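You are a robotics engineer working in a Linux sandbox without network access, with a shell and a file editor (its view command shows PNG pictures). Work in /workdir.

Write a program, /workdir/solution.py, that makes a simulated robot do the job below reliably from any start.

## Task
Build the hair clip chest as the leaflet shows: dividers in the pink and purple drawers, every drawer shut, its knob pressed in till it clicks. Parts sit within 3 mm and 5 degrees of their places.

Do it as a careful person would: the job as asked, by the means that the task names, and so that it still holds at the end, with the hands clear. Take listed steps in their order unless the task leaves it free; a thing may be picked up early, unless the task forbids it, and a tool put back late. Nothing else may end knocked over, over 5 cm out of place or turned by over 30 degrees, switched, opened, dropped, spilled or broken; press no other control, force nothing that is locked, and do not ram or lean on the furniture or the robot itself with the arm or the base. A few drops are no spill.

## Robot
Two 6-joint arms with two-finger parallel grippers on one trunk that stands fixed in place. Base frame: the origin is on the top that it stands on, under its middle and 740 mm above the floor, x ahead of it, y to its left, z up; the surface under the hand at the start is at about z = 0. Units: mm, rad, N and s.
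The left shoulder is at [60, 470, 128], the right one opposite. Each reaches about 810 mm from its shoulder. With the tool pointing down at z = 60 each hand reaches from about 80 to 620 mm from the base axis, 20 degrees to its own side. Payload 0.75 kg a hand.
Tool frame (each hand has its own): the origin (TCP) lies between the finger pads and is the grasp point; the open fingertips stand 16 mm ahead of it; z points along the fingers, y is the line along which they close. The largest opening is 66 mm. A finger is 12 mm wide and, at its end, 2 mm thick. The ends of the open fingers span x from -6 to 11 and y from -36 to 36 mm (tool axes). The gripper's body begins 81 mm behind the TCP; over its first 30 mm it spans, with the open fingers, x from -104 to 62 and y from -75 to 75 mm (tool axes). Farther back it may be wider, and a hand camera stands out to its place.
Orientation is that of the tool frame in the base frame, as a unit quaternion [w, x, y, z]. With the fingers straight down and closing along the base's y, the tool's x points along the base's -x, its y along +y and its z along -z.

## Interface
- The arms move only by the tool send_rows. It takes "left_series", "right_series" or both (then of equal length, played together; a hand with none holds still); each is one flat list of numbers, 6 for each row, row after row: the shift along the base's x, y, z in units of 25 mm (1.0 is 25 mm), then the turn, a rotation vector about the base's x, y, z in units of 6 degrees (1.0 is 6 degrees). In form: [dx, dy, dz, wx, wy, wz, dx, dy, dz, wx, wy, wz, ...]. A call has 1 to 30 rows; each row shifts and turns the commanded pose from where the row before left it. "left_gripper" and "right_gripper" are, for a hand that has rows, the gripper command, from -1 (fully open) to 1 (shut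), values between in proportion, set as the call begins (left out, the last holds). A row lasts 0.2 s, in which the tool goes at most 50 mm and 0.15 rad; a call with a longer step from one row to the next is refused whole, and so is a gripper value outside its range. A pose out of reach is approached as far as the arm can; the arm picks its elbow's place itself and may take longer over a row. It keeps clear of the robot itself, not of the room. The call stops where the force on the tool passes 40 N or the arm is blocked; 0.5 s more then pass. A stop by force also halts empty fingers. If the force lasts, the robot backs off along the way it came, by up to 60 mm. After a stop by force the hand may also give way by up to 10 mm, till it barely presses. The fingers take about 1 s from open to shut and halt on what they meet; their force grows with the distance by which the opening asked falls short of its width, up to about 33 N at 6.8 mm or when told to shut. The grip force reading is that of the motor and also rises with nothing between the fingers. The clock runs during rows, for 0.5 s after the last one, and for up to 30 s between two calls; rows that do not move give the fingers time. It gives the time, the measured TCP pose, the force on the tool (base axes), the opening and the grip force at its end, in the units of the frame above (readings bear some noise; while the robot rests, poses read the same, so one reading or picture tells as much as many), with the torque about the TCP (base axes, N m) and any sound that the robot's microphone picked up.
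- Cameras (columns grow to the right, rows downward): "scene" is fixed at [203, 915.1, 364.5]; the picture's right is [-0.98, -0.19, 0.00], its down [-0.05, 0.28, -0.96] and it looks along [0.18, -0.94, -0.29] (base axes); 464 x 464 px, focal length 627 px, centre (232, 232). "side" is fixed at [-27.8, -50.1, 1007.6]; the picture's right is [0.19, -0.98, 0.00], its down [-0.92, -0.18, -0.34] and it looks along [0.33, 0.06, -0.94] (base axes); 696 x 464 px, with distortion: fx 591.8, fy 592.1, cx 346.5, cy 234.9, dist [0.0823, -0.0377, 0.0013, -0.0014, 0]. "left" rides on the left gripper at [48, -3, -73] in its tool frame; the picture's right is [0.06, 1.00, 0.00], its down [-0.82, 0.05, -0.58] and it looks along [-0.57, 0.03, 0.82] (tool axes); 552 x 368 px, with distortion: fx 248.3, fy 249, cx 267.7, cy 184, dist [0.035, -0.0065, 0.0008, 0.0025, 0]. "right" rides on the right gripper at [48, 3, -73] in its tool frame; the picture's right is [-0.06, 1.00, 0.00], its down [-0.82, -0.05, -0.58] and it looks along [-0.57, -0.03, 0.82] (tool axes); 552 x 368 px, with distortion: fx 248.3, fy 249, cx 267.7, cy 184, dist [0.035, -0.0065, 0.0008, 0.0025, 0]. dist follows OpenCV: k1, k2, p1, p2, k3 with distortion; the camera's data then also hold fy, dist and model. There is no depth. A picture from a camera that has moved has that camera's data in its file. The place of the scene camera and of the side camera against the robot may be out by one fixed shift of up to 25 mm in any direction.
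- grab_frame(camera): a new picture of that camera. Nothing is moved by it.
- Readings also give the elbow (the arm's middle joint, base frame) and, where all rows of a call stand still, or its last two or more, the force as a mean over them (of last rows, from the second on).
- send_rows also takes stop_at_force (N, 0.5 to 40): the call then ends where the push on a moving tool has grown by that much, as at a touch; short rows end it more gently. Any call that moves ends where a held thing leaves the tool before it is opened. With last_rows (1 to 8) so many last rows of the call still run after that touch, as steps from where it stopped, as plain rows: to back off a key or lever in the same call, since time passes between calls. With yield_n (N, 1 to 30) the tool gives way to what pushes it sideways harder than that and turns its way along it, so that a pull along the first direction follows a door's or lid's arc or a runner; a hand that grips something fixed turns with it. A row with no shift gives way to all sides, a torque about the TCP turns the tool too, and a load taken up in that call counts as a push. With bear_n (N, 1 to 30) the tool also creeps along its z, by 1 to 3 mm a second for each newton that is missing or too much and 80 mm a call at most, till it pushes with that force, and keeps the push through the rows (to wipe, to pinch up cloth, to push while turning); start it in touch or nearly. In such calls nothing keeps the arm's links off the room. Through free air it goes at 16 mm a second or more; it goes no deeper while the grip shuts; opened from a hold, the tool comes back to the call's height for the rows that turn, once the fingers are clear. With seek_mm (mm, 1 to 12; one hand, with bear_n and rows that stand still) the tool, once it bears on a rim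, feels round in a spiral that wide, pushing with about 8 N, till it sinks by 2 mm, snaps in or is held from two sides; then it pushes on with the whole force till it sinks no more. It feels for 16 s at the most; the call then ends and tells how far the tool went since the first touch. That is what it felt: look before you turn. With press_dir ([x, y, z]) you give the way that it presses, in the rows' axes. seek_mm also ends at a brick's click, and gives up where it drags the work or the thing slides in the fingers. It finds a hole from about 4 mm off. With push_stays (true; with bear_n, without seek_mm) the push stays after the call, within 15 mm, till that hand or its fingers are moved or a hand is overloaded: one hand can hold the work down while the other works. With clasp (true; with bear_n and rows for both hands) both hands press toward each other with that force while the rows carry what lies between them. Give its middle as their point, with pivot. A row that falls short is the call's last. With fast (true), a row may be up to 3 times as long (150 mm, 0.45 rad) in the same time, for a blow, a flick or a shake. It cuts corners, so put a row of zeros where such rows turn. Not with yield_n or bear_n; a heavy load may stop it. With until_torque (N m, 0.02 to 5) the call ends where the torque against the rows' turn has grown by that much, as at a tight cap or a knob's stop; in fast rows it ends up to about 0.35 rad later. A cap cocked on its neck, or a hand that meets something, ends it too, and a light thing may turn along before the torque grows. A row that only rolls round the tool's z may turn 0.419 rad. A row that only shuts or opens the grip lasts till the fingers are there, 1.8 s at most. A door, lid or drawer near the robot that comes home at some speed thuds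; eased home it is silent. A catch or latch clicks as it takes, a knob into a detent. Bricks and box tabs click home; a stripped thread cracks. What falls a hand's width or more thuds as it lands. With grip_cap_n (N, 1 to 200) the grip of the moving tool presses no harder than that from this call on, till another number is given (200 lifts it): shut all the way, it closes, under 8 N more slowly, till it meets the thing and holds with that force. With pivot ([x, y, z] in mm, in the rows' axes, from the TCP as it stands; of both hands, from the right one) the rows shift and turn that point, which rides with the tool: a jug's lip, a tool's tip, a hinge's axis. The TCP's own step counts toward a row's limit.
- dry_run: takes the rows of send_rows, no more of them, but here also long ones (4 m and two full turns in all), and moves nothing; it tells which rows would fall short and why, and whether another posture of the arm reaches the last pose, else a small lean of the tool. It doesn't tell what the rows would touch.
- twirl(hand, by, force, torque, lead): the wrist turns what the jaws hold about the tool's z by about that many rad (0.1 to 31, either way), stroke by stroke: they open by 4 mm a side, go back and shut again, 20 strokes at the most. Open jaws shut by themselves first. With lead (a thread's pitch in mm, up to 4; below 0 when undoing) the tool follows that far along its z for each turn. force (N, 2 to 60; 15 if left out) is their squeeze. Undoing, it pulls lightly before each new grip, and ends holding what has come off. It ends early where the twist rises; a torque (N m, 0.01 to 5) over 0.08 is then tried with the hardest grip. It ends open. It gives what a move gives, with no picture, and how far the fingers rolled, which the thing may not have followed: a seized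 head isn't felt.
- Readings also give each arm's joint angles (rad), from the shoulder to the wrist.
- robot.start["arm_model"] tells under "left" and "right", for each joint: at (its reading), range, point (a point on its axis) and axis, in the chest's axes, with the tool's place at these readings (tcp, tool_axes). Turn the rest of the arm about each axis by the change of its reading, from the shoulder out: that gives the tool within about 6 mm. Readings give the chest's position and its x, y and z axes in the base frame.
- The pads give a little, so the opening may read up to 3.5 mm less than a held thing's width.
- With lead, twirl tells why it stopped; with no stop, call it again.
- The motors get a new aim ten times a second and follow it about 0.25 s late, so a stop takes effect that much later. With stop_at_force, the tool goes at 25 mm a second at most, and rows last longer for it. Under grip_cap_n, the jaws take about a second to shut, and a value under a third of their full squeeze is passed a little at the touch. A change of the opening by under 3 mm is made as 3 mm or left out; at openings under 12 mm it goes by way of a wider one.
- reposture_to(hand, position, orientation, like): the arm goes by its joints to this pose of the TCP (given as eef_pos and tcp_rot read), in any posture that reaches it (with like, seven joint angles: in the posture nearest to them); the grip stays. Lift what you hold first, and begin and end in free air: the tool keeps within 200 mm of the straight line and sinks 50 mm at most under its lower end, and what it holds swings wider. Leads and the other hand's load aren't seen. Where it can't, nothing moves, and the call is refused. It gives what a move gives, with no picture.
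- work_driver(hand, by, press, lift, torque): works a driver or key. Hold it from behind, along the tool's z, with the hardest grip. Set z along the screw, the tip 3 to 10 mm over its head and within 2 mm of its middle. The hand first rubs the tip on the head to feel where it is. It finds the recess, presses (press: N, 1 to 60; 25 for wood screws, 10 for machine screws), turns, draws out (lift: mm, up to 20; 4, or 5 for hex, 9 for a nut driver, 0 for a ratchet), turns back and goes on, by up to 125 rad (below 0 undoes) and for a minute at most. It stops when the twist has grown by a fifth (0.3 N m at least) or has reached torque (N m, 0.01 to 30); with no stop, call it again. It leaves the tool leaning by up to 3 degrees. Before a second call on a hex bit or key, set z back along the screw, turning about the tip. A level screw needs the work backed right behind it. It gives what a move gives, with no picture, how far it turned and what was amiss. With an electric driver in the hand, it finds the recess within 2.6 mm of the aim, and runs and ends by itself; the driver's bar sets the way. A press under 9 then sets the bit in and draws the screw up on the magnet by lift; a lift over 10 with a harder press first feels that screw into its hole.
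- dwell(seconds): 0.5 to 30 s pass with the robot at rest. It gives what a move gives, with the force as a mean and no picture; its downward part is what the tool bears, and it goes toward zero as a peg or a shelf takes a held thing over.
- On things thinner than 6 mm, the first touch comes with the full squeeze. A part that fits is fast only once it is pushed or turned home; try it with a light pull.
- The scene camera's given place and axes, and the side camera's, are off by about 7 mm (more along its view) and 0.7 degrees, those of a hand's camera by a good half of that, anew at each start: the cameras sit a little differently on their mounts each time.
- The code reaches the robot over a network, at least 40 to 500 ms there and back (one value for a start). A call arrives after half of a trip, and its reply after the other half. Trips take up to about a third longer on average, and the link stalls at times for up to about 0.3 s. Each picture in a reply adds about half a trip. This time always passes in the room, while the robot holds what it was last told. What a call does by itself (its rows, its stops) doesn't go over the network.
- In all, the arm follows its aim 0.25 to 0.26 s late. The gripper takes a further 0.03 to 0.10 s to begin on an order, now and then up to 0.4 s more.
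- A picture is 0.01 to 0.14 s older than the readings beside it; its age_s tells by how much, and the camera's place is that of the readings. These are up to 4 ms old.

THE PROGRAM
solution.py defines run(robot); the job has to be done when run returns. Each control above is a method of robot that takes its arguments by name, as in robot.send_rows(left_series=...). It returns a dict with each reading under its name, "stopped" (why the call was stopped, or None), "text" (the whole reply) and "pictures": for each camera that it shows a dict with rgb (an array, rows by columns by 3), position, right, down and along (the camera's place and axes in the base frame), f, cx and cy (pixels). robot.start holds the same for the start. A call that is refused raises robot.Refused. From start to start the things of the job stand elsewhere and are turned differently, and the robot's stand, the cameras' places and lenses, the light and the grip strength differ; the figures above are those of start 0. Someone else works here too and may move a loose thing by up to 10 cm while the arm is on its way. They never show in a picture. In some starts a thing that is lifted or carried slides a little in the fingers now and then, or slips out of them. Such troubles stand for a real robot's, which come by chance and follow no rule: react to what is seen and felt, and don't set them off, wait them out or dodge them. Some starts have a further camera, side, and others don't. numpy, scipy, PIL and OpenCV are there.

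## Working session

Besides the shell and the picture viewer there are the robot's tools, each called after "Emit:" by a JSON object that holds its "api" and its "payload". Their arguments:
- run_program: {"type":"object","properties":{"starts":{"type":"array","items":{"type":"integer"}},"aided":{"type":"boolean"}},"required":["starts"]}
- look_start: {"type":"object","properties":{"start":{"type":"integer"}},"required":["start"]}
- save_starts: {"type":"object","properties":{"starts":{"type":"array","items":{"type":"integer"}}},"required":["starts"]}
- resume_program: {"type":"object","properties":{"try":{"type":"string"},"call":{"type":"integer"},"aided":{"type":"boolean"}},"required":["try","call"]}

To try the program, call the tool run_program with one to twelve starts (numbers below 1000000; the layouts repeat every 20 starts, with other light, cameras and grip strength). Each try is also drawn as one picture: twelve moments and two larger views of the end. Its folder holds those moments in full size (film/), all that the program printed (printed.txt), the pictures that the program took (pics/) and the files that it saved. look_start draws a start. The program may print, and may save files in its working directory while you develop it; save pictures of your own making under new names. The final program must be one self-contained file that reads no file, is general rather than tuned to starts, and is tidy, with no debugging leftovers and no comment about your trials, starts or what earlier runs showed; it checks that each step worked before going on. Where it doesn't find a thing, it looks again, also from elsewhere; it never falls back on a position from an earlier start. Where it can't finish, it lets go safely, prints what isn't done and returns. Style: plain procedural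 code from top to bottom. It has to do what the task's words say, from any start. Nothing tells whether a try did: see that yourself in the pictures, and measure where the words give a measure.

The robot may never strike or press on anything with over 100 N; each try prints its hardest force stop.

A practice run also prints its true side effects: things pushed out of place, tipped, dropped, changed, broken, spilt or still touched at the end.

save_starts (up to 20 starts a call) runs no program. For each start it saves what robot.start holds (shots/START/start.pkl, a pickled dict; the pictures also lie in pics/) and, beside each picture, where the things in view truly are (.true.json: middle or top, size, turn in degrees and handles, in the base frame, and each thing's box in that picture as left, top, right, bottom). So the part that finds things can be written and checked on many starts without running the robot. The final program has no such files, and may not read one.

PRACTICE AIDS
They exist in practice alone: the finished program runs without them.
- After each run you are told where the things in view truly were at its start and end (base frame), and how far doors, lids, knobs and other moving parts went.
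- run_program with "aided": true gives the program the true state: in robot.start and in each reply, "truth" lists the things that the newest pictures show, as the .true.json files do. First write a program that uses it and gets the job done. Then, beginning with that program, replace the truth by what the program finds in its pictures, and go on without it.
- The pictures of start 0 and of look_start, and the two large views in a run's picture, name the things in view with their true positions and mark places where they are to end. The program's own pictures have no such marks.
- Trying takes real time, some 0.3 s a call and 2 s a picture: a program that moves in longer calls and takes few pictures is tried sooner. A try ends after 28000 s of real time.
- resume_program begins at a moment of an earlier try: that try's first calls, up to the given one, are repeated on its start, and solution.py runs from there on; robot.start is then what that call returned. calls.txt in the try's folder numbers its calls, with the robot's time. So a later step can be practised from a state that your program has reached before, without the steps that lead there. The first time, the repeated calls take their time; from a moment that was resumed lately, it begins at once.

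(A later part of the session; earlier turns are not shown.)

Emit:
{"api": "run_program", "payload": {"starts": [144,149,151,153,158,150]}}

```text
start 144: the program ran to its end; ended at 1368 s after 709 calls; force stops 0; side effects: none; picture: runs/058_start144/film.png
truly, at the start (base frame, mm): clip chest base middle [401.0, 36.0, 32.0], turned -166.0 degrees; chest tier middle [307.0, 385.0, 27.0], turned -90.0 degrees; chest tier middle [439.0, 385.0, 27.0], turned -90.0 degrees; chest top middle [454.0, 228.0, 22.0], turned -90.0 degrees; purple chest drawer middle [435.0, -258.0, 21.0], turned -88.0 degrees; white drawer divider middle [366.0, 283.0, 19.0], turned 0.0 degrees; purple chest drawer middle [313.0, -176.0, 21.0], turned -88.0 degrees; white drawer divider middle [366.0, 248.0, 19.0], turned 0.0 degrees; green chest drawer middle [318.0, -348.0, 21.0], turned -88.0 degrees; green chest drawer middle [432.0, -172.0, 21.0], turned -88.0 degrees; pink chest drawer middle [315.0, -262.0, 21.0], turned -88.0 degrees; white drawer divider middle [366.0, 213.0, 19.0], turned 0.0 degrees; pink chest drawer middle [438.0, -344.0, 21.0], turned -88.0 degrees; white drawer divider middle [366.0, 178.0, 19.0], turned 0.0 degrees; drawer knob middle [275.0, 270.0, 16.0], turned 90.0 degrees; drawer knob middle [275.0, 230.0, 16.0], turned 90.0 degrees
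truly, at the end (base frame, mm): clip chest base middle [345.0, -1.0, 32.0], turned -92.0 degrees; chest tier middle [345.0, -1.0, 80.0], turned -92.0 degrees; chest tier middle [346.0, -2.0, 119.0], turned -92.0 degrees; chest top middle [346.0, -1.0, 153.0], turned -92.0 degrees; purple chest drawer middle [342.0, -33.0, 39.0], turned -92.0 degrees; white drawer divider middle [345.0, -33.0, 118.0], turned 88.0 degrees; purple chest drawer middle [344.0, 31.0, 39.0], turned -92.0 degrees; white drawer divider middle [348.0, 30.0, 118.0], turned -92.0 degrees; green chest drawer middle [342.0, -33.0, 78.0], turned -92.0 degrees; green chest drawer middle [344.0, 31.0, 78.0], turned -92.0 degrees; pink chest drawer middle [344.0, 30.0, 117.0], turned -92.0 degrees; white drawer divider middle [344.0, -33.0, 40.0], turned 88.0 degrees; pink chest drawer middle [343.0, -33.0, 117.0], turned -92.0 degrees; white drawer divider middle [347.0, 31.0, 40.0], turned -92.0 degrees; drawer knob middle [291.0, -31.0, 117.0], turned -92.0 degrees; drawer knob middle [290.0, -31.0, 78.0], turned 88.0 degrees

start 149: the program ran to its end; ended at 1469 s after 713 calls; force stops 0; side effects: none; picture: runs/058_start149/film.png
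truly, at the start (base frame, mm): clip chest base middle [368.0, 22.0, 32.0], turned 36.0 degrees; chest tier middle [305.0, 405.0, 27.0], turned -1.0 degrees; chest tier middle [439.0, 385.0, 27.0], turned -90.0 degrees; chest top middle [454.0, 228.0, 22.0], turned -90.0 degrees; purple chest drawer middle [422.0, -247.0, 21.0], turned -85.0 degrees; white drawer divider middle [366.0, 283.0, 19.0], turned 0.0 degrees; purple chest drawer middle [295.0, -171.0, 21.0], turned -85.0 degrees; white drawer divider middle [366.0, 248.0, 19.0], turned 0.0 degrees; green chest drawer middle [309.0, -343.0, 21.0], turned -85.0 degrees; green chest drawer middle [414.0, -161.0, 21.0], turned -85.0 degrees; pink chest drawer middle [302.0, -257.0, 21.0], turned -85.0 degrees; white drawer divider middle [366.0, 213.0, 19.0], turned 0.0 degrees; pink chest drawer middle [429.0, -332.0, 21.0], turned -85.0 degrees; white drawer divider middle [366.0, 178.0, 19.0], turned 0.0 degrees; drawer knob middle [321.0, 314.0, 12.0], turned 32.0 degrees; drawer knob middle [289.0, 320.0, 12.0], turned 68.0 degrees
truly, at the end (base frame, mm): clip chest base middle [336.0, -2.0, 32.0], turned -90.0 degrees; chest tier middle [337.0, -2.0, 80.0], turned -90.0 degrees; chest tier middle [337.0, -2.0, 119.0], turned -90.0 degrees; chest top middle [336.0, -2.0, 153.0], turned -90.0 degrees; purple chest drawer middle [334.0, -34.0, 39.0], turned -90.0 degrees; white drawer divider middle [337.0, -33.0, 118.0], turned 91.0 degrees; purple chest drawer middle [334.0, 29.0, 39.0], turned -90.0 degrees; green chest drawer middle [334.0, -34.0, 78.0], turned -90.0 degrees; green chest drawer middle [334.0, 30.0, 78.0], turned -90.0 degrees; pink chest drawer middle [334.0, 30.0, 117.0],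 turned -90.0 degrees; pink chest drawer middle [335.0, -33.0, 117.0], turned -89.0 degrees; drawer knob middle [283.0, -34.0, 117.0], turned 91.0 degrees; drawer knob middle [282.0, 30.0, 117.0], turned -90.0 degrees; drawer knob middle [282.0, -34.0, 39.0], turned -90.0 degrees; drawer knob middle [283.0, 30.0, 78.0], turned -90.0 degrees; drawer knob middle [282.0, -34.0, 78.0], turned 90.0 degrees

start 151: the program ran to its end; ended at 1844 s after 789 calls; force stops 0; side effects: none; picture: runs/058_start151/film.png
truly, at the start (base frame, mm): clip chest base middle [338.0, 28.0, 32.0], turned -96.0 degrees; chest tier middle [257.0, 385.0, 27.0], turned -90.0 degrees; chest tier middle [389.0, 385.0, 27.0], turned -90.0 degrees; chest top middle [404.0, 228.0, 22.0], turned -90.0 degrees; purple chest drawer middle [381.0, -268.0, 21.0], turned -87.0 degrees; white drawer divider middle [316.0, 283.0, 19.0], turned 0.0 degrees; purple chest drawer middle [256.0, -188.0, 21.0], turned -87.0 degrees; white drawer divider middle [316.0, 248.0, 19.0], turned 0.0 degrees; green chest drawer middle [266.0, -360.0, 21.0], turned -87.0 degrees; green chest drawer middle [376.0, -182.0, 21.0], turned -87.0 degrees; pink chest drawer middle [261.0, -274.0, 21.0], turned -87.0 degrees; white drawer divider middle [316.0, 213.0, 19.0], turned 0.0 degrees; pink chest drawer middle [385.0, -353.0, 21.0], turned -87.0 degrees; white drawer divider middle [316.0, 178.0, 19.0], turned 0.0 degrees; drawer knob middle [225.0, 270.0, 16.0], turned 90.0 degrees; drawer knob middle [225.0, 230.0, 16.0], turned 90.0 degrees
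truly, at the end (base frame, mm): clip chest base middle [343.0, -4.0, 32.0], turned -91.0 degrees; chest tier middle [343.0, -4.0, 80.0], turned -91.0 degrees; chest tier middle [343.0, -4.0, 119.0], turned -91.0 degrees; chest top middle [342.0, -4.0, 153.0], turned -91.0 degrees; purple chest drawer middle [340.0, -36.0, 39.0], turned -90.0 degrees; purple chest drawer middle [341.0, 28.0, 39.0], turned -90.0 degrees; green chest drawer middle [340.0, -36.0, 78.0], turned -91.0 degrees; green chest drawer middle [341.0, 28.0, 78.0], turned -91.0 degrees; pink chest drawer middle [341.0, 28.0, 117.0], turned -91.0 degrees; white drawer divider middle [343.0, -36.0, 40.0], turned -90.0 degrees; pink chest drawer middle [340.0, -35.0, 117.0], turned -91.0 degrees; white drawer divider middle [343.0, 28.0, 40.0], turned -91.0 degrees; drawer knob middle [289.0, 28.0, 117.0], turned 89.0 degrees; drawer knob middle [289.0, 28.0, 78.0], turned -91.0 degrees; drawer knob middle [289.0, 28.0, 39.0], turned -90.0 degrees; drawer knob middle [288.0, -35.0, 117.0], turned -91.0 degrees
Trouble: base is not where it was
Trouble: stopped in row 19 (right hand): the held thing left the tool; the commanded pose is now the measured one
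Trouble: stopped in row 6 (right hand): the held thing left the tool; the commanded pose is now the measured one

start 153: the program ran to its end; ended at 1466 s after 625 calls; force stops 0; side effects: none; picture: runs/058_start153/film.png
truly, at the start (base frame, mm): clip chest base middle [372.0, 16.0, 32.0], turned 148.0 degrees; chest tier middle [307.0, 385.0, 27.0], turned -90.0 degrees; chest tier middle [439.0, 385.0, 27.0], turned -90.0 degrees; chest top middle [454.0, 228.0, 22.0], turned -90.0 degrees; purple chest drawer middle [423.0, -262.0, 21.0], turned -91.0 degrees; white drawer divider middle [366.0, 283.0, 19.0], turned 0.0 degrees; purple chest drawer middle [305.0, -173.0, 21.0], turned -91.0 degrees; white drawer divider middle [366.0, 248.0, 19.0], turned 0.0 degrees; green chest drawer middle [301.0, -345.0, 21.0], turned -91.0 degrees; green chest drawer middle [425.0, -176.0, 21.0], turned -91.0 degrees; pink chest drawer middle [303.0, -259.0, 21.0], turned -91.0 degrees; white drawer divider middle [366.0, 213.0, 19.0], turned 0.0 degrees; pink chest drawer middle [421.0, -348.0, 21.0], turned -91.0 degrees; white drawer divider middle [366.0, 178.0, 19.0], turned 0.0 degrees; drawer knob middle [275.0, 270.0, 16.0], turned 90.0 degrees; drawer knob middle [275.0, 230.0, 16.0], turned 90.0 degrees
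truly, at the end (base frame, mm): clip chest base middle [344.0, -1.0, 32.0], turned -89.0 degrees; chest tier middle [345.0, 0.0, 80.0], turned -89.0 degrees; chest tier middle [345.0, 0.0, 119.0], turned -89.0 degrees; chest top middle [344.0, 0.0, 153.0], turned -89.0 degrees; purple chest drawer middle [343.0, -32.0, 39.0], turned -89.0 degrees; white drawer divider middle [346.0, -32.0, 118.0], turned 91.0 degrees; purple chest drawer middle [342.0, 31.0, 39.0], turned -89.0 degrees; white drawer divider middle [345.0, 32.0, 118.0], turned 91.0 degrees; green chest drawer middle [343.0, -32.0, 78.0], turned -89.0 degrees; green chest drawer middle [342.0, 31.0, 78.0], turned -89.0 degrees; pink chest drawer middle [342.0, 31.0, 117.0], turned -89.0 degrees; white drawer divider middle [346.0, -32.0, 40.0], turned 91.0 degrees; pink chest drawer middle [343.0, -32.0, 117.0], turned -89.0 degrees; white drawer divider middle [344.0, 31.0, 40.0], turned 91.0 degrees; drawer knob middle [291.0, -33.0, 117.0], turned -89.0 degrees; drawer knob middle [291.0, -33.0, 78.0], turned -89.0 degrees

start 158: the program ran to its end; ended at 1468 s after 717 calls; force stops 0; side effects: none; picture: runs/058_start158/film.png
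truly, at the start (base frame, mm): clip chest base middle [360.0, 8.0, 32.0], turned -154.0 degrees; chest tier middle [307.0, 385.0, 27.0], turned -90.0 degrees; chest tier middle [439.0, 385.0, 27.0], turned -90.0 degrees; chest top middle [454.0, 228.0, 22.0], turned -90.0 degrees; purple chest drawer middle [431.0, -245.0, 21.0], turned -86.0 degrees; white drawer divider middle [366.0, 283.0, 19.0], turned 0.0 degrees; purple chest drawer middle [304.0, -169.0, 21.0], turned -86.0 degrees; white drawer divider middle [366.0, 248.0, 19.0], turned 0.0 degrees; green chest drawer middle [318.0, -340.0, 21.0], turned -86.0 degrees; green chest drawer middle [424.0, -159.0, 21.0], turned -86.0 degrees; pink chest drawer middle [311.0, -254.0, 21.0], turned -86.0 degrees; white drawer divider middle [366.0, 213.0, 19.0], turned 0.0 degrees; pink chest drawer middle [437.0, -331.0, 21.0], turned -86.0 degrees; white drawer divider middle [366.0, 178.0, 19.0], turned 0.0 degrees; drawer knob middle [275.0, 270.0, 16.0], turned 90.0 degrees; drawer knob middle [275.0, 230.0, 16.0], turned 90.0 degrees
truly, at the end (base frame, mm): clip chest base middle [343.0, 1.0, 32.0], turned -90.0 degrees; chest tier middle [344.0, 1.0, 80.0], turned -90.0 degrees; chest tier middle [344.0, 1.0, 119.0], turned -90.0 degrees; chest top middle [343.0, 1.0, 153.0], turned -90.0 degrees; purple chest drawer middle [341.0, -30.0, 39.0], turned -90.0 degrees; white drawer divider middle [344.0, -30.0, 118.0], turned 90.0 degrees; purple chest drawer middle [341.0, 33.0, 39.0], turned -90.0 degrees; white drawer divider middle [343.0, 34.0, 118.0], turned -91.0 degrees; green chest drawer middle [341.0, -30.0, 78.0], turned -90.0 degrees; green chest drawer middle [341.0, 33.0, 78.0],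 turned -90.0 degrees; pink chest drawer middle [341.0, 33.0, 117.0], turned -90.0 degrees; white drawer divider middle [344.0, -30.0, 40.0], turned -90.0 degrees; pink chest drawer middle [341.0, -30.0, 117.0], turned -90.0 degrees; white drawer divider middle [344.0, 33.0, 40.0], turned -90.0 degrees; drawer knob middle [289.0, -30.0, 117.0], turned 90.0 degrees; drawer knob middle [289.0, -30.0, 78.0], turned -90.0 degrees

start 150: the program ran to its end; ended at 1607 s after 777 calls; force stops 0; side effects: none; picture: runs/058_start150/film.png
truly, at the start (base frame, mm): clip chest base middle [390.0, -69.0, 32.0], turned -167.0 degrees; chest tier middle [307.0, 285.0, 27.0], turned -90.0 degrees; chest tier middle [439.0, 285.0, 27.0], turned -90.0 degrees; chest top middle [454.0, 128.0, 22.0], turned -90.0 degrees; purple chest drawer middle [439.0, -347.0, 21.0], turned -90.0 degrees; white drawer divider middle [366.0, 183.0, 19.0], turned 0.0 degrees; purple chest drawer middle [319.0, -260.0, 21.0], turned -90.0 degrees; white drawer divider middle [366.0, 148.0, 19.0], turned 0.0 degrees; green chest drawer middle [318.0, -432.0, 21.0], turned -90.0 degrees; green chest drawer middle [439.0, -261.0, 21.0], turned -90.0 degrees; pink chest drawer middle [319.0, -346.0, 21.0], turned -90.0 degrees; white drawer divider middle [366.0, 113.0, 19.0], turned 0.0 degrees; pink chest drawer middle [438.0, -433.0, 21.0], turned -90.0 degrees; white drawer divider middle [366.0, 78.0, 19.0], turned 0.0 degrees; drawer knob middle [275.0, 170.0, 16.0], turned 90.0 degrees; drawer knob middle [275.0, 130.0, 16.0], turned 90.0 degrees
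truly, at the end (base frame, mm): clip chest base middle [338.0, -54.0, 32.0], turned -105.0 degrees; chest tier middle [338.0, -54.0, 80.0], turned -105.0 degrees; chest tier middle [337.0, -54.0, 119.0], turned -105.0 degrees; chest top middle [337.0, -54.0, 153.0], turned -105.0 degrees; purple chest drawer middle [327.0, -84.0, 39.0], turned -105.0 degrees; white drawer divider middle [330.0, -85.0, 118.0], turned 75.0 degrees; purple chest drawer middle [344.0, -23.0, 39.0], turned -106.0 degrees; white drawer divider middle [347.0, -25.0, 118.0], turned -105.0 degrees; green chest drawer middle [327.0, -84.0, 78.0], turned -105.0 degrees; green chest drawer middle [344.0, -23.0, 78.0], turned -105.0 degrees; pink chest drawer middle [343.0, -23.0, 117.0], turned -105.0 degrees; white drawer divider middle [330.0, -85.0, 40.0], turned 75.0 degrees; pink chest drawer middle [327.0, -84.0, 117.0], turned -105.0 degrees; white drawer divider middle [347.0, -23.0, 40.0], turned -105.0 degrees; drawer knob middle [277.0, -70.0, 117.0], turned -105.0 degrees; drawer knob middle [277.0, -70.0, 78.0], turned 75.0 degrees
Trouble: stopped in row 5 (right hand): the held thing left the tool; the commanded pose is now the measured one
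Trouble: a pose is out of reach
Trouble: stopped in row 6 (left hand): the held thing left the tool; the commanded pose is now the measured one
```

```bash
cd /workdir; ls runs | tail -12; grep -h "TEXT\|TROUBLE" runs/058_*/out.txt | cut -c1-260 | head -40; echo; grep -l "leant" runs/058_*/* 2>/dev/null
```

```text
056_start2
056_start3
056_start4
057_start2
057_start5
057_start8
058_start144
058_start149
058_start150
058_start151
058_start153
058_start158
  TEXT 531 heard: snap
  TEXT 565 heard: snap
  TEXT 596 heard: snap
  TEXT 630 heard: snap
  TEXT 664 heard: snap
  TEXT 699 heard: snap
  TEXT 483 heard: snap
  TEXT 517 heard: snap
  TEXT 556 heard: snap
  TEXT 587 heard: snap
  TEXT 665 heard: snap
  TEXT 703 heard: snap
TROUBLE stopped in row 5 (right hand): the held thing left the tool; the commanded pose is now the measured one
TROUBLE a pose is out of reach
TROUBLE stopped in row 6 (left hand): the held thing left the tool; the commanded pose is now the measured one
  TEXT 591 heard: snap
  TEXT 635 heard: snap
  TEXT 668 heard: snap
  TEXT 705 heard: snap
  TEXT 737 heard: snap
  TEXT 767 heard: snap
TROUBLE base is not where it was
TROUBLE stopped in row 19 (right hand): the held thing left the tool; the commanded pose is now the measured one
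TROUBLE stopped in row 6 (right hand): the held thing left the tool; the commanded pose is now the measured one
  TEXT 604 heard: snap
  TEXT 637 heard: snap
  TEXT 672 heard: snap
  TEXT 708 heard: snap
  TEXT 746 heard: snap
  TEXT 779 heard: snap
  TEXT 461 heard: snap
  TEXT 492 heard: snap
  TEXT 521 heard: snap
  TEXT 555 heard: snap
  TEXT 585 heard: snap
  TEXT 615 heard: snap
  TEXT 528 heard: snap
  TEXT 562 heard: snap
  TEXT 595 heard: snap
  TEXT 635 heard: snap
```

```bash
cd /workdir; cat dev/final.py; wc -l src/*
```

```text
import ast,glob,re,collections
text=''.join(open(f).read() for f in sorted(glob.glob('/workdir/src/[a-y]_*.py')))
text=''.join(l for l in text.splitlines(True) if not re.match(r'\s*(log|note)\(',l))
tree=ast.parse(text)
open('/workdir/solution.py','w').write(text)
loads=collections.Counter(n.id for n in ast.walk(tree) if isinstance(n,ast.Name) and isinstance(n.ctx,ast.Load))
top=set()
for n in tree.body:
    if isinstance(n,(ast.FunctionDef,ast.ClassDef)): top.add(n.name)
    elif isinstance(n,ast.Assign): top|={m.id for t in n.targets for m in ast.walk(t) if isinstance(m,ast.Name)}
    elif isinstance(n,(ast.Import,ast.ImportFrom)): top|={a.asname or a.name for a in n.names}
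print('unused top',[t for t in top if not loads[t]])
import builtins
for f in tree.body:
    if isinstance(f,ast.FunctionDef):
        st={n.id for n in ast.walk(f) if isinstance(n,ast.Name) and isinstance(n.ctx,ast.Store)}
        st|={a.arg for n in ast.walk(f) if isinstance(n,ast.arguments) for a in n.args+n.kwonlyargs+[x for x in (n.vararg,n.kwarg) if x]}
        st|={n.name for n in ast.walk(f) if isinstance(n,(ast.FunctionDef,ast.ExceptHandler)) and n is not f and n.name}
        ld={n.id for n in ast.walk(f) if isinstance(n,ast.Name) and isinstance(n.ctx,ast.Load)}
        if st-ld-{'_'}: print('unused in',f.name,st-ld-{'_'})
        if ld-st-top-set(dir(builtins)): print('UNDEFINED in',f.name,ld-st-top-set(dir(builtins)))
        if st&top: print('shadows in',f.name,st&top)
print(len(text.splitlines()),'lines; longest',max(map(len,text.splitlines())))
   87 src/a_geo.py
  293 src/b_arm.py
  104 src/c_model.py
  295 src/d_vis.py
  391 src/e_filter.py
  474 src/f_hands.py
  474 src/g_steps.py
 2118 total
```

```bash
cd /workdir; grep -n -B25 -A12 "a pose is out of reach" runs/058_start150/out.txt | cut -c1-220; grep -c "leant\|blocked" runs/058_*/out.txt
```

```text
676-    settle [-0.02 -0.8   0.19]
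677-    fr i left 1.13 0.61 0.9 -0.23 1.39 0.87 1.0 0.0 1.0 0.0 -1.0 0.0 0.98 -0.0 0.59 -0.64 0.49 -2.13 -0.27 -0.57 3.75 -1.1 -7.4 0.6
678-    settle [ 0.52 -0.01  0.05]
679-  before [-0.02  0.47  2.72] [0.01 0.05 0.41] [0. 0. 0.]
680-  pressed [-0.09 -0.07 -4.4 ]
681-  rise -3.404975033291663
682-  rise 1.0209189309622104
683-    [431 l] tier 2 s0 q0.86 n111 chi3 [-0.39  0.34 -0.09  0.2  -0.05  0.21]
684-    [431 l] pink 1 s0 q0.78 n108 chi11 [ 0.11 -0.77 -0.05  0.11 -0.02  0.12]
685-    [431 l] pink 1 s3 q0.77 n108 chi11 [ 0.11 -0.78 -0.04  0.1  -0.01  0.12]
686-    [431 l] divider 3 s0 q0.88 n51 chi4 [-0.2   0.31 -0.41 -0.26 -0.11  0.02]
687-  in [-0.33 -0.21 18.61]
688-== 22 put_divider divider 3 at call 432 t=905 cpu=101
689-    fr d left 1.13 0.6 0.91 -0.23 1.38 0.87 0.0 1.0 -1.0 1.0 1.0 -1.0 0.04 1.65 -4.94 1.28 2.82 1.4 0.52 -0.57 4.23 -1.1 -7.01 0.6
690-    [435 l] tier 2 s0 q0.84 n145 chi1 [-0.16  0.23  0.13  0.    0.    0.  ]
691-    [435 l] pink 1 s0 q0.80 n97 chi5 [ 0.09 -0.35 -0.23 -0.07  0.1  -0.03]
692-    [435 l] pink 1 s3 q0.80 n97 chi5 [ 0.09 -0.39 -0.21 -0.04  0.09 -0.03]
693-    [435 l] divider 3 s0 q0.90 n51 chi5 [0.11 0.74 0.1  0.45 0.13 0.07]
694-  end True [0.06 0.21 0.65] [0.41 0.18 0.05]
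695-== 23 seat_divider None at call 435 t=908 cpu=102
696-    fr d left 0.72 -0.34 1.92 0.03 1.55 0.71 0.0 0.0 0.0 0.0 0.0 0.0 -4.27 -5.73 5.49 5.59 3.69 -2.5 0.52 0.42 1.26 -0.33 -5.32 1.44
697-    fr d right 0.46 0.35 1.31 0.03 1.49 0.47 0.0 0.0 -0.0 -0.0 0.0 0.0 -4.95 17.43 -11.91 3.72 1.09 -3.9 -2.76 -0.7 5.58 -1.57 -4.87 -3.07
698-    fr d right 0.66 -0.31 1.87 0.03 1.57 0.67 -0.0 -0.0 0.0 0.0 -0.0 -0.0 -9.1 -11.92 4.06 -0.37 -1.73 -10.95 -2.76 -0.7 5.58 -1.57 -4.87 -3.07
699-    fr d left 1.26 0.63 1.13 -0.55 0.75 0.85 0.0 1.0 1.0 -1.0 -1.0 1.0 3.55 -6.37 7.82 -1.81 1.72 4.26 0.52 0.42 1.26 -0.33 -5.32 1.44
700-    fr d left 1.44 0.56 1.26 -0.68 0.81 1.08 0.0 1.0 1.0 -1.0 -1.0 1.0 6.53 4.66 -7.31 -7.06 3.71 2.97 0.52 -3.4 5.95 -1.42 -4.29 4.0
701:TROUBLE a pose is out of reach
702-    fr d left 1.43 0.54 1.23 -0.65 0.84 1.04 -0.0 -1.0 -1.0 1.0 1.0 -1.0 -0.68 7.05 -8.0 8.6 1.13 -11.8 0.52 -0.61 1.56 -5.65 -2.06 5.78
703-    fr d right 0.67 -0.3 1.82 0.03 1.62 0.69 0.0 1.0 -1.0 0.0 1.0 0.0 -6.66 -0.2 -0.31 1.64 -1.3 -8.74 -2.76 -0.7 5.58 -1.57 -4.87 -3.07
704-    fr d left 0.72 -0.34 1.92 0.03 1.55 0.71 0.0 0.0 0.0 -0.0 0.0 0.0 -1.45 -13.44 12.62 2.3 5.53 -0.95 0.52 3.62 -3.24 -0.49 -1.39 -0.22
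705-    fr d left 0.33 -0.19 1.77 0.09 1.71 0.33 0.0 0.0 -0.0 0.0 -0.0 0.0 -5.48 1.69 3.48 3.29 -0.38 -2.98 0.52 3.62 -3.24 -0.49 -1.39 -0.22
706-    fr d left 0.73 0.07 1.46 0.15 1.72 0.73 0.0 0.0 -0.0 -0.0 0.0 0.0 -0.53 1.99 -2.42 3.84 4.98 0.52 0.52 3.62 -3.24 -0.49 -1.39 -0.22
707-    [453 l] divider 4 s-1 q0.96 n16 chi0 [-2.37 -0.28 -0.2   0.02 -0.03  0.41]
708-    fr d left 0.79 0.15 1.6 0.03 1.36 0.77 0.0 -0.0 0.0 0.0 -0.0 0.0 -0.94 -0.96 9.43 4.34 2.21 -2.24 0.52 3.62 -3.24 -0.49 -1.39 -0.22
709-    [455 l] divider 4 s-1 q0.97 n22 chi1 [ 0.06 -0.14 -0.33  0.01  0.02  1.05]
710-    fr d left 0.34 0.07 2.14 0.92 0.86 -1.81 0.0 0.0 -0.0 -0.0 0.0 0.0 0.5 -2.82 2.35 1.44 2.22 5.23 0.52 3.62 -3.24 -0.49 -1.39 -0.22
711-    [457 l] divider 4 s0 q0.98 n38 chi1 [-0.07  0.75  1.15  0.14 -0.   -0.16]
712-    fr d left 0.41 0.16 2.14 1.01 0.76 -1.87 1.0 1.0 -1.0 1.0 -1.0 -1.0 2.06 -6.11 3.74 1.68 4.24 5.19 0.52 3.62 -3.24 -0.49 -1.39 -0.22
713-    [460 l] divider 4 s0 q0.96 n48 chi0 [0.23 0.06 0.09 0.14 0.15 0.15]
runs/058_start144/out.txt:0
runs/058_start149/out.txt:0
runs/058_start150/out.txt:0
runs/058_start151/out.txt:0
runs/058_start153/out.txt:0
runs/058_start158/out.txt:0
```

```bash
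cd /workdir; python3 dev/final.py; sed -n 1,480p solution.py
```

```text
unused top ['run']
2083 lines; longest 125
"""Builds the hair clip chest in the order of its leaflet.

Every part has a model of its edges. The hand cameras fit these models, and one Kalman filter
keeps the parts' poses together with the errors of the arms' joints and the cameras' mounts.
Units are mm, rad and N unless a name says degrees; poses are 4 x 4 matrices.
"""
import cv2
import numpy as np
from scipy.spatial.transform import Rotation

X, Y, Z = np.eye(3)
DOWN = np.diag([-1.0, 1.0, -1.0, 1.0])
PAD = np.array([3.0, 0.0, 12.0])


class Trouble(Exception):
    """A step did not work out."""


class Blocked(Trouble):
    """Something keeps the fingers from a part."""


# ---------------------------------------------------------------- geometry

def pose(position=(0, 0, 0), turn=(0, 0, 0)):
    T = np.eye(4)
    T[:3, :3] = cv2.Rodrigues(np.array(turn, float))[0]
    T[:3, 3] = position
    return T


def shift(x=0.0, y=0.0, z=0.0):
    return pose((x, y, z))


def spin(axis, degrees):
    return pose(turn=axis * np.radians(degrees))


def inverse(T):
    out = np.eye(4)
    out[:3, :3] = T[:3, :3].T
    out[:3, 3] = -T[:3, :3].T @ T[:3, 3]
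    return out


def carry(T, points):
    return np.asarray(points, float) @ T[:3, :3].T + T[:3, 3]


def turn_of(T):
    return Rotation.from_matrix(T[:3, :3]).as_rotvec()


def nudge(T, step):
    """T after a small shift and turn in its own axes."""
    return T @ pose(step[:3], step[3:])


def step_to(A, B):
    """The shift and turn, in A's axes, that take A to B."""
    D = inverse(A) @ B
    return np.r_[D[:3, 3], turn_of(D)]


def adjoint(T):
    A = np.zeros((6, 6))
    A[:3, :3] = A[3:, 3:] = T[:3, :3]
    A[:3, 3:] = np.cross(T[:3, 3], T[:3, :3].T).T
    return A


def heading(T):
    return np.degrees(np.arctan2(T[1, 0], T[0, 0]))


def wrap(degrees):
    return (degrees + 180) % 360 - 180


def unit(v):
    return v / (np.linalg.norm(v, axis=-1, keepdims=True) + 1e-12)


def norm(v):
    return float(np.linalg.norm(v))


# ---------------------------------------------------------------- arms

JOINTS = [0, 1, 3, 4, 5, 6]
STIFFNESS = np.array([230.0, 280.0, 270.0, 48.0, 80.0, 10.0])
LOCAL_ERROR = 0.0013
WALL_Y = -550.0
ELBOW_Y = WALL_Y + 45
arms = {}
sounds = []


def chain(hand, q):
    """The tool's pose, and the joints' axes and places, at the joint angles q."""
    arm = arms[hand]
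    T = shift(z=arm["trunk"])
    axes, places = np.zeros((6, 3)), np.zeros((6, 3))
    for j in range(6):
        axes[j] = T[:3, :3] @ arm["axes"][j]
        places[j] = carry(T, arm["places"][j])
        joint = pose(turn=arm["axes"][j] * (q[j] - arm["home"][j]))
        joint[:3, 3] = arm["places"][j] - joint[:3, :3] @ arm["places"][j]
        T = T @ joint
    return T @ arm["tool"], axes, places


def jacobian(hand, q):
    """The tool's pose, and how the joints shift and turn it in its own axes."""
    T, axes, places = chain(hand, q)
    return T, np.r_[(np.cross(axes, T[:3, 3] - places) @ T[:3, :3]).T, (axes @ T[:3, :3]).T]


def weight_torque(hand, q):
    """Roughly what the arm's own weight puts on each joint, in N m."""
    T, axes, p = chain(hand, q)
    masses = [(1, 0.79, (p[1] + 2 * p[2]) / 3), (2, 0.32, (p[2] + p[3]) / 2), (3, 0.41, (p[3] + p[4]) / 2),
              (4, 0.12, (p[4] + p[5]) / 2), (5, 0.7, carry(T, (-10, 0, -110)))]
    torque = np.zeros(6)
    for link, mass, middle in masses:
        torque[:link + 1] += mass * 0.00981 * (np.cross(middle - p, -Z) * axes).sum(1)[:link + 1]
    return torque


def local_share(hand, q):
    """How much of the joint error found at the last look still holds at q."""
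    return 0.93 * np.exp(-norm(q - arms[hand]["looked"]) / 0.6)


def joint_error(hand, q):
    arm = arms[hand]
    return arm["offset"] + arm["flex"] * weight_torque(hand, q) + arm["local"] * local_share(hand, q)


def true_joints(hand):
    return arms[hand]["q"] + joint_error(hand, arms[hand]["q"])


def tool(hand):
    """Where the tool truly is, as far as the filter knows."""
    return chain(hand, true_joints(hand))[0]


def solve(hand, goal, q=None):
    """Joint angles that put the tool at goal (near q if given), or None."""
    if q is None:
        reach = carry(goal, (0, 0, -200)) - arms[hand]["places"][0]
        sign = arms[hand]["axes"][0][2]
        q = np.array([np.arctan2(reach[1], reach[0]) * sign, 0.1, 1.5, 0.0, 1.4, 0.0])
        across = inverse(chain(hand, q)[0]) @ goal
        roll = np.arctan2(across[1, 0] - across[0, 1], across[0, 0] + across[1, 1])
        q[5] = roll * jacobian(hand, q)[1][5, 5]
    q = q.copy()
    for _ in range(40):
        T, J = jacobian(hand, q)
        step = np.linalg.lstsq(J, step_to(T, goal), rcond=1e-7)[0]
        q += step / max(1.0, np.abs(step).max() / 0.3)
        if np.abs(step).max() < 1e-5:
            q[5] = (q[5] + np.pi) % (2 * np.pi) - np.pi
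            return q if norm(step_to(T, goal)) < 0.1 else None
    return None


def read_pose(reply, hand):
    w, x, y, z = reply[hand + "_tcp_rot"]
    return pose(reply[hand + "_eef_pos"], Rotation.from_quat([x, y, z, w]).as_rotvec())


def take_readings(reply):
    """Joins the coarse joint readings and the finer pose reading of each arm."""
    for hand, arm in arms.items():
        q = np.array(reply[hand + "_joint angles"])[JOINTS]
        T, J = jacobian(hand, q)
        weight = 1 / np.array([0.13] * 3 + [0.0008] * 3)
        A = np.r_[J * weight[:, None], np.eye(6) / 0.0006]
        b = np.r_[step_to(T, read_pose(reply, hand)) * weight, np.zeros(6)]
        arm["q"] = q + np.linalg.lstsq(A, b, rcond=None)[0]
        arm["width"] = reply[hand + "_width"]
    sounds.extend(text for text in reply["text"].split("\n") if text.startswith("heard"))


def set_up_arms(start):
    for hand in ("left", "right"):
        model = start["arm_model"][hand]
        tip = pose(model["tcp"], turn_of(np.array(model["tool_axes"]).T))
        arms[hand] = dict(axes=unit(np.array(model["axis"])[JOINTS]), places=np.array(model["point"])[JOINTS],
                          home=np.array(model["at"])[JOINTS], limits=np.array(model["range"])[JOINTS],
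                          tool=tip, trunk=round(start["chest position"][2]), offset=np.zeros(6), flex=np.zeros(6),
                          local=np.zeros(6), looked=np.zeros(6), trim=np.zeros(6), way_out=[], leaning=None)
    take_readings(start)


def friction(hand, q):
    """The middle and the half width of the lead that the command needs to move each joint."""
    load = weight_torque(hand, q)[1]
    middle = np.array([0, -0.002 - 0.003 * load, -0.0055, 0, -0.001, 0]) + arms[hand]["trim"]
    return middle, np.array([0.0025, 0.0085 + 0.0015 * abs(load), 0.0075, 0.0025, 0.004, 0.0025])


def send_rows(robot, hand, series, **options):
    """One call. A stop or a row that falls short leaves the command in doubt, and is trouble."""
    reply = robot.send_rows(**{hand + "_series": series}, **options)
    take_readings(reply)
    if reply["stopped"] or "out of reach" in reply["text"]:
        arms[hand]["command"] = chain(hand, arms[hand]["q"])[0]
        raise Trouble(reply["stopped"] or "the arm fell short")


def send(robot, hand, commands):
    """Sends joint commands as rows of tool steps."""
    arm = arms[hand]
    rows, last = [], arm["command"]
    for q in commands:
        T = chain(hand, q)[0]
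        row = np.r_[(T[:3, 3] - last[:3, 3]) / 25, np.degrees(turn_of(T @ inverse(last))) / 6]
        pieces = int(max(norm(row[:3]) / 1.9, norm(row[3:]) / 1.35)) + 1
        rows += [row / pieces] * pieces
        last = T
    arm["command"] = last
    for first in range(0, len(rows), 30):
        send_rows(robot, hand, [float(v) for v in np.ravel(rows[first:first + 30])])


def drive(robot, hand, path, origin=None):
    """Follows a path of joint readings, leading each joint by its friction, and relaxes at the end.

    In free air, what is missed at the end trims the next command. A path from a given origin may touch things.
    """
    arm = arms[hand]
    commands, last = [], arm["q"] if origin is None else origin
    for q in path:
        middle, half = friction(hand, q)
        sense = np.sign(q - last) * (np.abs(q - last) > 2e-4)
        last = np.where(sense != 0, q, last)
        commands.append(q + middle + sense * half)
    send(robot, hand, commands + [commands[-1]] * 2 + [path[-1] + middle])
    if origin is None:
        arm["trim"] += 0.6 * np.clip(path[-1] - arm["q"], -0.01, 0.01) * (sense != 0)


def inch(robot, hand, miss):
    """Makes up a small miss (tool axes) with waist, elbow and wrist. The command only shifts, which it does exactly."""
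    arm = arms[hand]
    q, J = arm["q"], jacobian(hand, arm["q"])[1]
    moved, idle = [0, 2, 4], [1, 3, 5]
    step = np.zeros(6)
    step[moved] = np.linalg.solve(J[:3, moved].T @ J[:3, moved] + 900 * np.eye(3), J[:3, moved].T @ miss)
    sense = np.sign(step) * (np.abs(step) * np.linalg.norm(J[:3], axis=0) > 0.15)
    middle, half = friction(hand, q)
    now = solve(hand, arm["command"], q)
    commands = []
    for lead in (sense * half, sense * half, 0):
        change = q + step + middle + lead - now
        turn = J[3:, moved] @ change[moved]
        change[idle] = -np.linalg.solve(J[3:, idle].T @ J[3:, idle] + 0.01 * np.eye(3), J[3:, idle].T @ turn)
        commands.append(now + change)
    send(robot, hand, commands)
    arm["trim"] += 0.8 * np.clip(q + step - arm["q"], -0.006, 0.006) * (sense != 0)


def readings_for(hand, q):
    """What the joints read when they truly stand at q."""
    return q - joint_error(hand, q - arms[hand]["offset"])


def line(hand, q, goals, pace):
    """True joint angles along straight lines from q through the goals, at most pace mm apart."""
    path = []
    for goal in goals:
        T = chain(hand, q)[0]
        turn = step_to(T, goal)[3:]
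        count = int(max(norm(goal[:3, 3] - T[:3, 3]), norm(turn) * 250) / pace) + 1
        for f in np.arange(1, count + 1) / count:
            between = T @ pose(turn=turn * f)
            between[:3, 3] += (goal[:3, 3] - T[:3, 3]) * f
            q = solve(hand, between, q)
            if q is None:
                raise Trouble("a pose on the way is out of reach")
            path.append(q)
    return path


def move(robot, hand, *goals, pace=20.0):
    drive(robot, hand, [readings_for(hand, q) for q in line(hand, true_joints(hand), goals, pace)])


def press(robot, hand, *goals, pace=2.0):
    """Aims at the goals in turn, from the first on. The soft joints give about 1 mm for each N."""
    q = solve(hand, goals[0], true_joints(hand))
    if q is None:
        raise Trouble("a pose is out of reach")
    drive(robot, hand, [readings_for(hand, p) for p in line(hand, q, goals[1:], pace)], readings_for(hand, q))


def bear(robot, hand, q, start, end):
    """With the tool resting on something at the readings q, changes its push (N, base axes) from start to end."""
    T, J = jacobian(hand, q)
    middle, half = friction(hand, q)
    forces = np.linspace(start, end, int(norm(end - start) / 2.5) + 2)[1:]
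    leads = np.r_[forces, forces[-1:]] @ T[:3, :3] @ J[:3] / 1000 / STIFFNESS
    send(robot, hand, q + middle + leads + np.clip(leads / 2, -half, half))


def wipe(robot, hand, step, force):
    """Shifts the tool by a small step while it pushes with the force (both in base axes)."""
    q = arms[hand]["q"]
    T, J = jacobian(hand, q)
    middle, half = friction(hand, q)
    change = np.linalg.solve(J, np.r_[step @ T[:3, :3], 0, 0, 0])
    lead = force @ T[:3, :3] @ J[:3] / 1000 / STIFFNESS
    lead += middle + np.clip(half * change / 0.002 + lead / 2, -half, half)
    send(robot, hand, [q + lead + change * f for f in np.r_[np.linspace(0, 1, int(norm(step)) + 2), 1]])


def strain(hand, *poses):
    """How near the poses bring the arm to its limits: 0 when at ease, infinite when out of reach."""
    total, limits = 0.0, arms[hand]["limits"]
    for T in poses:
        q = solve(hand, T)
        if q is None:
            return np.inf
        reading, elbow = readings_for(hand, q), chain(hand, q)[2][2]
        room = np.r_[reading - limits[:, 0], limits[:, 1] - reading, reading[2] - 0.45, reading[4] - 0.1,
                     (elbow[:2] - (-70, ELBOW_Y)) / 100]
        if room.min() < 0.08:
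            return np.inf
        total += (np.maximum(0, 1 - room / 0.45) ** 2).sum()
    return total


def off_wall(hand, q):
    """The joint angles with the upper arm raised as far as it takes to keep the elbow off the wall."""
    while chain(hand, q)[2][2][1] < ELBOW_Y:
        q = q + np.copysign(0.005, q[0]) * np.array([0, 1, -1, 0, 0, 0])
    return q


def settle(robot, hand, goal, within=0.5, point=(0, 0, 0)):
    """Brings a point of the tool to where the goal has it, unless something is in the way. Returns how far off it is."""
    trim, last = arms[hand]["trim"].copy(), np.inf
    for tries in range(8):
        miss = carry(inverse(tool(hand)) @ goal, point) - point
        if norm(miss) > 3 and norm(miss - last) < 1.2:
            arms[hand]["trim"] = trim
            break
        if norm(miss) < within + 0.04 * tries ** 2 or tries == 7:
            break
        if norm(miss) > 2.5 or norm(step_to(tool(hand), goal)[3:]) > 0.012:
            move(robot, hand, goal)
        else:
            inch(robot, hand, miss)
        last = miss
    return norm(miss)


def set_grip(robot, hand, width):
    """Asks for an opening in mm, 0 for the full squeeze, and waits for the fingers."""
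    if abs(arms[hand]["width"] - width) > 2:
        rows = 1 + int(abs(arms[hand]["width"] - width) / 16)
        send_rows(robot, hand, [0.0] * 6 * rows, **{hand + "_gripper": 1 - width / 33})


def take_command(robot, hand):
    """Gives the arm its present pose outright, so that its command is known from then on."""
    q = arms[hand]["q"]
    T = chain(hand, q + friction(hand, q)[0])[0]
    x, y, z, w = Rotation.from_matrix(T[:3, :3]).as_quat()
    take_readings(robot.reposture_to(hand=hand, position=T[:3, 3].tolist(), orientation=[w, x, y, z],
                                     like=np.insert(q, 2, 0.0).tolist()))
    arms[hand]["command"] = T


# ---------------------------------------------------------------- the parts' shapes
# A part's origin is the middle of its foot; x runs along its width and its front faces -y.

PLINTH, FLOOR, STOREY = 18.0, 4.3, 39.2
DRAWERS = ("purple", "green", "pink")
DRAWER_HEIGHT, RIB_HEIGHT, HOLE_HEIGHT = 34.0, 27.4, 17.0
DIVIDER_PLACE = shift(0, 3.05, 3.8)


def tier_boxes(z):
    top = z + STOREY
    return [(-68, 68, -50, 50, z, z + FLOOR), (-68, -60, -50, 50, z, top), (60, 68, -50, 50, z, top),
            (-68, 68, 44.8, 50, z, top), (-3, 3, -50, 50, z, top)]


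DRAWER_BOXES = [(-28, 28, -47, 47, 0, 3), (-28, -25, -47, 47, 0, DRAWER_HEIGHT), (25, 28, -47, 47, 0, DRAWER_HEIGHT),
                (-28, 28, 44, 47, 0, DRAWER_HEIGHT), (-28, 28, -47, -41, 0, DRAWER_HEIGHT)]
DRAWER_BOXES += [(x, x + 5, y, y + 2.6, 0, RIB_HEIGHT) for x in (-26.8, 21.8) for y in (-1.65, 5.15)]
KNOB_PROFILE = [(0.7, 0), (0.7, 1.3), (1.4, 2.05), (5.6, 2.05), (5.6, 4.8), (6.3, 4.8), (10.5, 3.3), (11.2, 3.3),
                (11.2, 6.7), (12, 7.5), (19.2, 7.5), (20.2, 6.7), (20.2, 0)]
BOXES = dict(base=tier_boxes(PLINTH) + [(-78, 78, -59, 59, 0, PLINTH)], tier=tier_boxes(0),
             top=[(-68, 68, -50, 50, 0, 10), (-33, 33, -6, 6, 26, 36)], divider=[(-24.5, 24.5, -1.5, 1.5, 0, 28)],
             purple=DRAWER_BOXES, green=DRAWER_BOXES, pink=DRAWER_BOXES, rack=[(-40, 40, -40, 40, -5, 7)],
             knob=[(-a, a, -b, b, 12, 19) for a, b in ((7.1, 2.4), (5.3, 5.3), (2.4, 7.1))]
             + [(-3.1, 3.1, -3.1, 3.1, 6, 6.5), (-2.5, 2.5, -2.5, 2.5, 6, 20), (-1, 1, -1, 1, 0, 6)])
COLOUR = dict(base="wood", tier="wood", top="wood", divider="white", purple="purple", green="green", pink="pink",
              knob="brass", rack=None)
COUNTS = dict(base=1, tier=2, top=1, purple=2, green=2, pink=2, divider=4, knob=6)
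# How each kind may rest: on the table, on a tray, in a rack, or lying.
RESTS = dict(base=[shift()], tier=[shift(z=4)], top=[shift(z=4)], purple=[shift(z=4)], green=[shift(z=4)], pink=[shift(z=4)],
             divider=[shift(z=5)], knob=[shift(z=6), shift(z=11) @ spin(Y, -90)])
# How a drawer may have tipped over: onto an end, onto a side, or upside down.
TIPPED_RESTS = [shift(0, -17, 47) @ spin(X, -90), shift(-17, 0, 28) @ spin(Y, 90), shift(z=34) @ spin(Y, 180)]
LIKE_SIDES = dict(top=[shift(), spin(Z, 180)], divider=[shift(), spin(Z, 180)], knob=[spin(Z, a) for a in range(0, 360, 30)])
shapes = {}


def inside(boxes, points):
    return ((points[:, None] > boxes[:, 0::2]) & (points[:, None] < boxes[:, 1::2])).all(2).any(1)


def hidden(boxes, eye, points):
    """Which points a box hides from the eye."""
    d = points - eye + 1e-9
    low, high = (boxes[:, 0::2] + 0.15 - eye) / d[:, None], (boxes[:, 1::2] - 0.15 - eye) / d[:, None]
    enter, leave = np.minimum(low, high).max(2), np.maximum(low, high).min(2)
    return ((enter < leave) & (enter < 1) & (leave > 0)).any(1)


def box_edges(boxes, spacing):
    """Samples of the outer edges: point, the normals of the two faces, the length that each stands for."""
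    rows = []
    for box in boxes:
        for a in range(3):
            b, c = (a + 1) % 3, (a + 2) % 3
            length = box[2 * a + 1] - box[2 * a]
            count = max(1, int(round(length / spacing)))
            for i, j in ((0, 0), (0, 1), (1, 0), (1, 1)):
                for k in range(count):
                    point = np.zeros(3)
                    point[[a, b, c]] = box[2 * a] + (k + 0.5) * length / count, box[2 * b + i], box[2 * c + j]
                    rows.append(np.r_[point, np.eye(3)[b] * (2 * i - 1), np.eye(3)[c] * (2 * j - 1), length / count])
    E = np.array(rows)
    p, m, n = E[:, :3], 0.2 * E[:, 3:6], 0.2 * E[:, 6:9]
    return np.unique(E[~(inside(boxes, p + m - n) | inside(boxes, p - m + n) | inside(boxes, p + m + n))].round(4), axis=0)


def round_edges(profile):
    """The like for a turned part: its rims, and the lines between narrow facets along it."""
    rows = []
    profile = np.array(profile, float)
    runs = unit(np.diff(profile, axis=0))
    for angle in np.arange(36) * 10.0:
        here, before, after = (spin(Z, angle + d)[:3, :3] for d in (0, -5, 5))
        normals = [np.array([dz, 0, -dr]) for dz, dr in runs]
        for k, ((z0, r0), (z1, r1)) in enumerate(zip(profile[:-1], profile[1:])):
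            if k and runs[k - 1, 0] * runs[k, 1] < runs[k - 1, 1] * runs[k, 0] and (r0 > 4 or angle % 30 == 0):
                length = r0 / (5.7 if r0 > 4 else 1.9)
                rows.append(np.r_[here @ (r0, 0, z0), here @ normals[k - 1], here @ normals[k], length])
            for f in (np.arange(int(z1 - z0)) + 0.5) / max(int(z1 - z0), 1):
                point = here @ (r0 + f * (r1 - r0), 0, z0 + f * (z1 - z0))
                rows.append(np.r_[point, before @ normals[k], after @ normals[k], 1])
    return np.array(rows)


def shape(kind):
    """A kind's boxes, edge samples (with a number for the line that each lies on) and bounds."""
    if kind not in shapes:
        boxes = np.array(BOXES[kind], float)
        E = round_edges(KNOB_PROFILE) if kind == "knob" else box_edges(boxes, 1.5 if kind == "divider" else 3.0)
        if kind == "base":
            E = E[(np.abs(E[:, 0]) < 69) | (np.abs(E[:, 1]) < 50.5)]
        if kind == "top":
            E = E[E[:, 2] < 11]
        if kind in DRAWERS:
            faint = (np.abs(E[:, 0]) < 24.5) & (np.abs(E[:, 1]) < 9) & ((E[:, 1] > 7) | (E[:, 4] + E[:, 7] == 0))
            ring = [np.array([np.cos(a), 0, np.sin(a)]) for a in np.arange(12) * np.pi / 6]
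            E = np.r_[E[~faint], [np.r_[2.6 * r + (0, -47, HOLE_HEIGHT), -Y, -r, 1.5] for r in ring]]
        lines = np.c_[E[:, 3:9].round(), (E[:, :3] * E[:, 3:6]).sum(1).round(), (E[:, :3] * E[:, 6:9]).sum(1).round()]
        E = np.c_[E, np.unique(lines + 0.0, axis=0, return_inverse=True)[1].ravel()]
        shapes[kind] = dict(boxes=boxes, edges=E, low=boxes[:, 0::2].min(0), high=boxes[:, 1::2].max(0))
```

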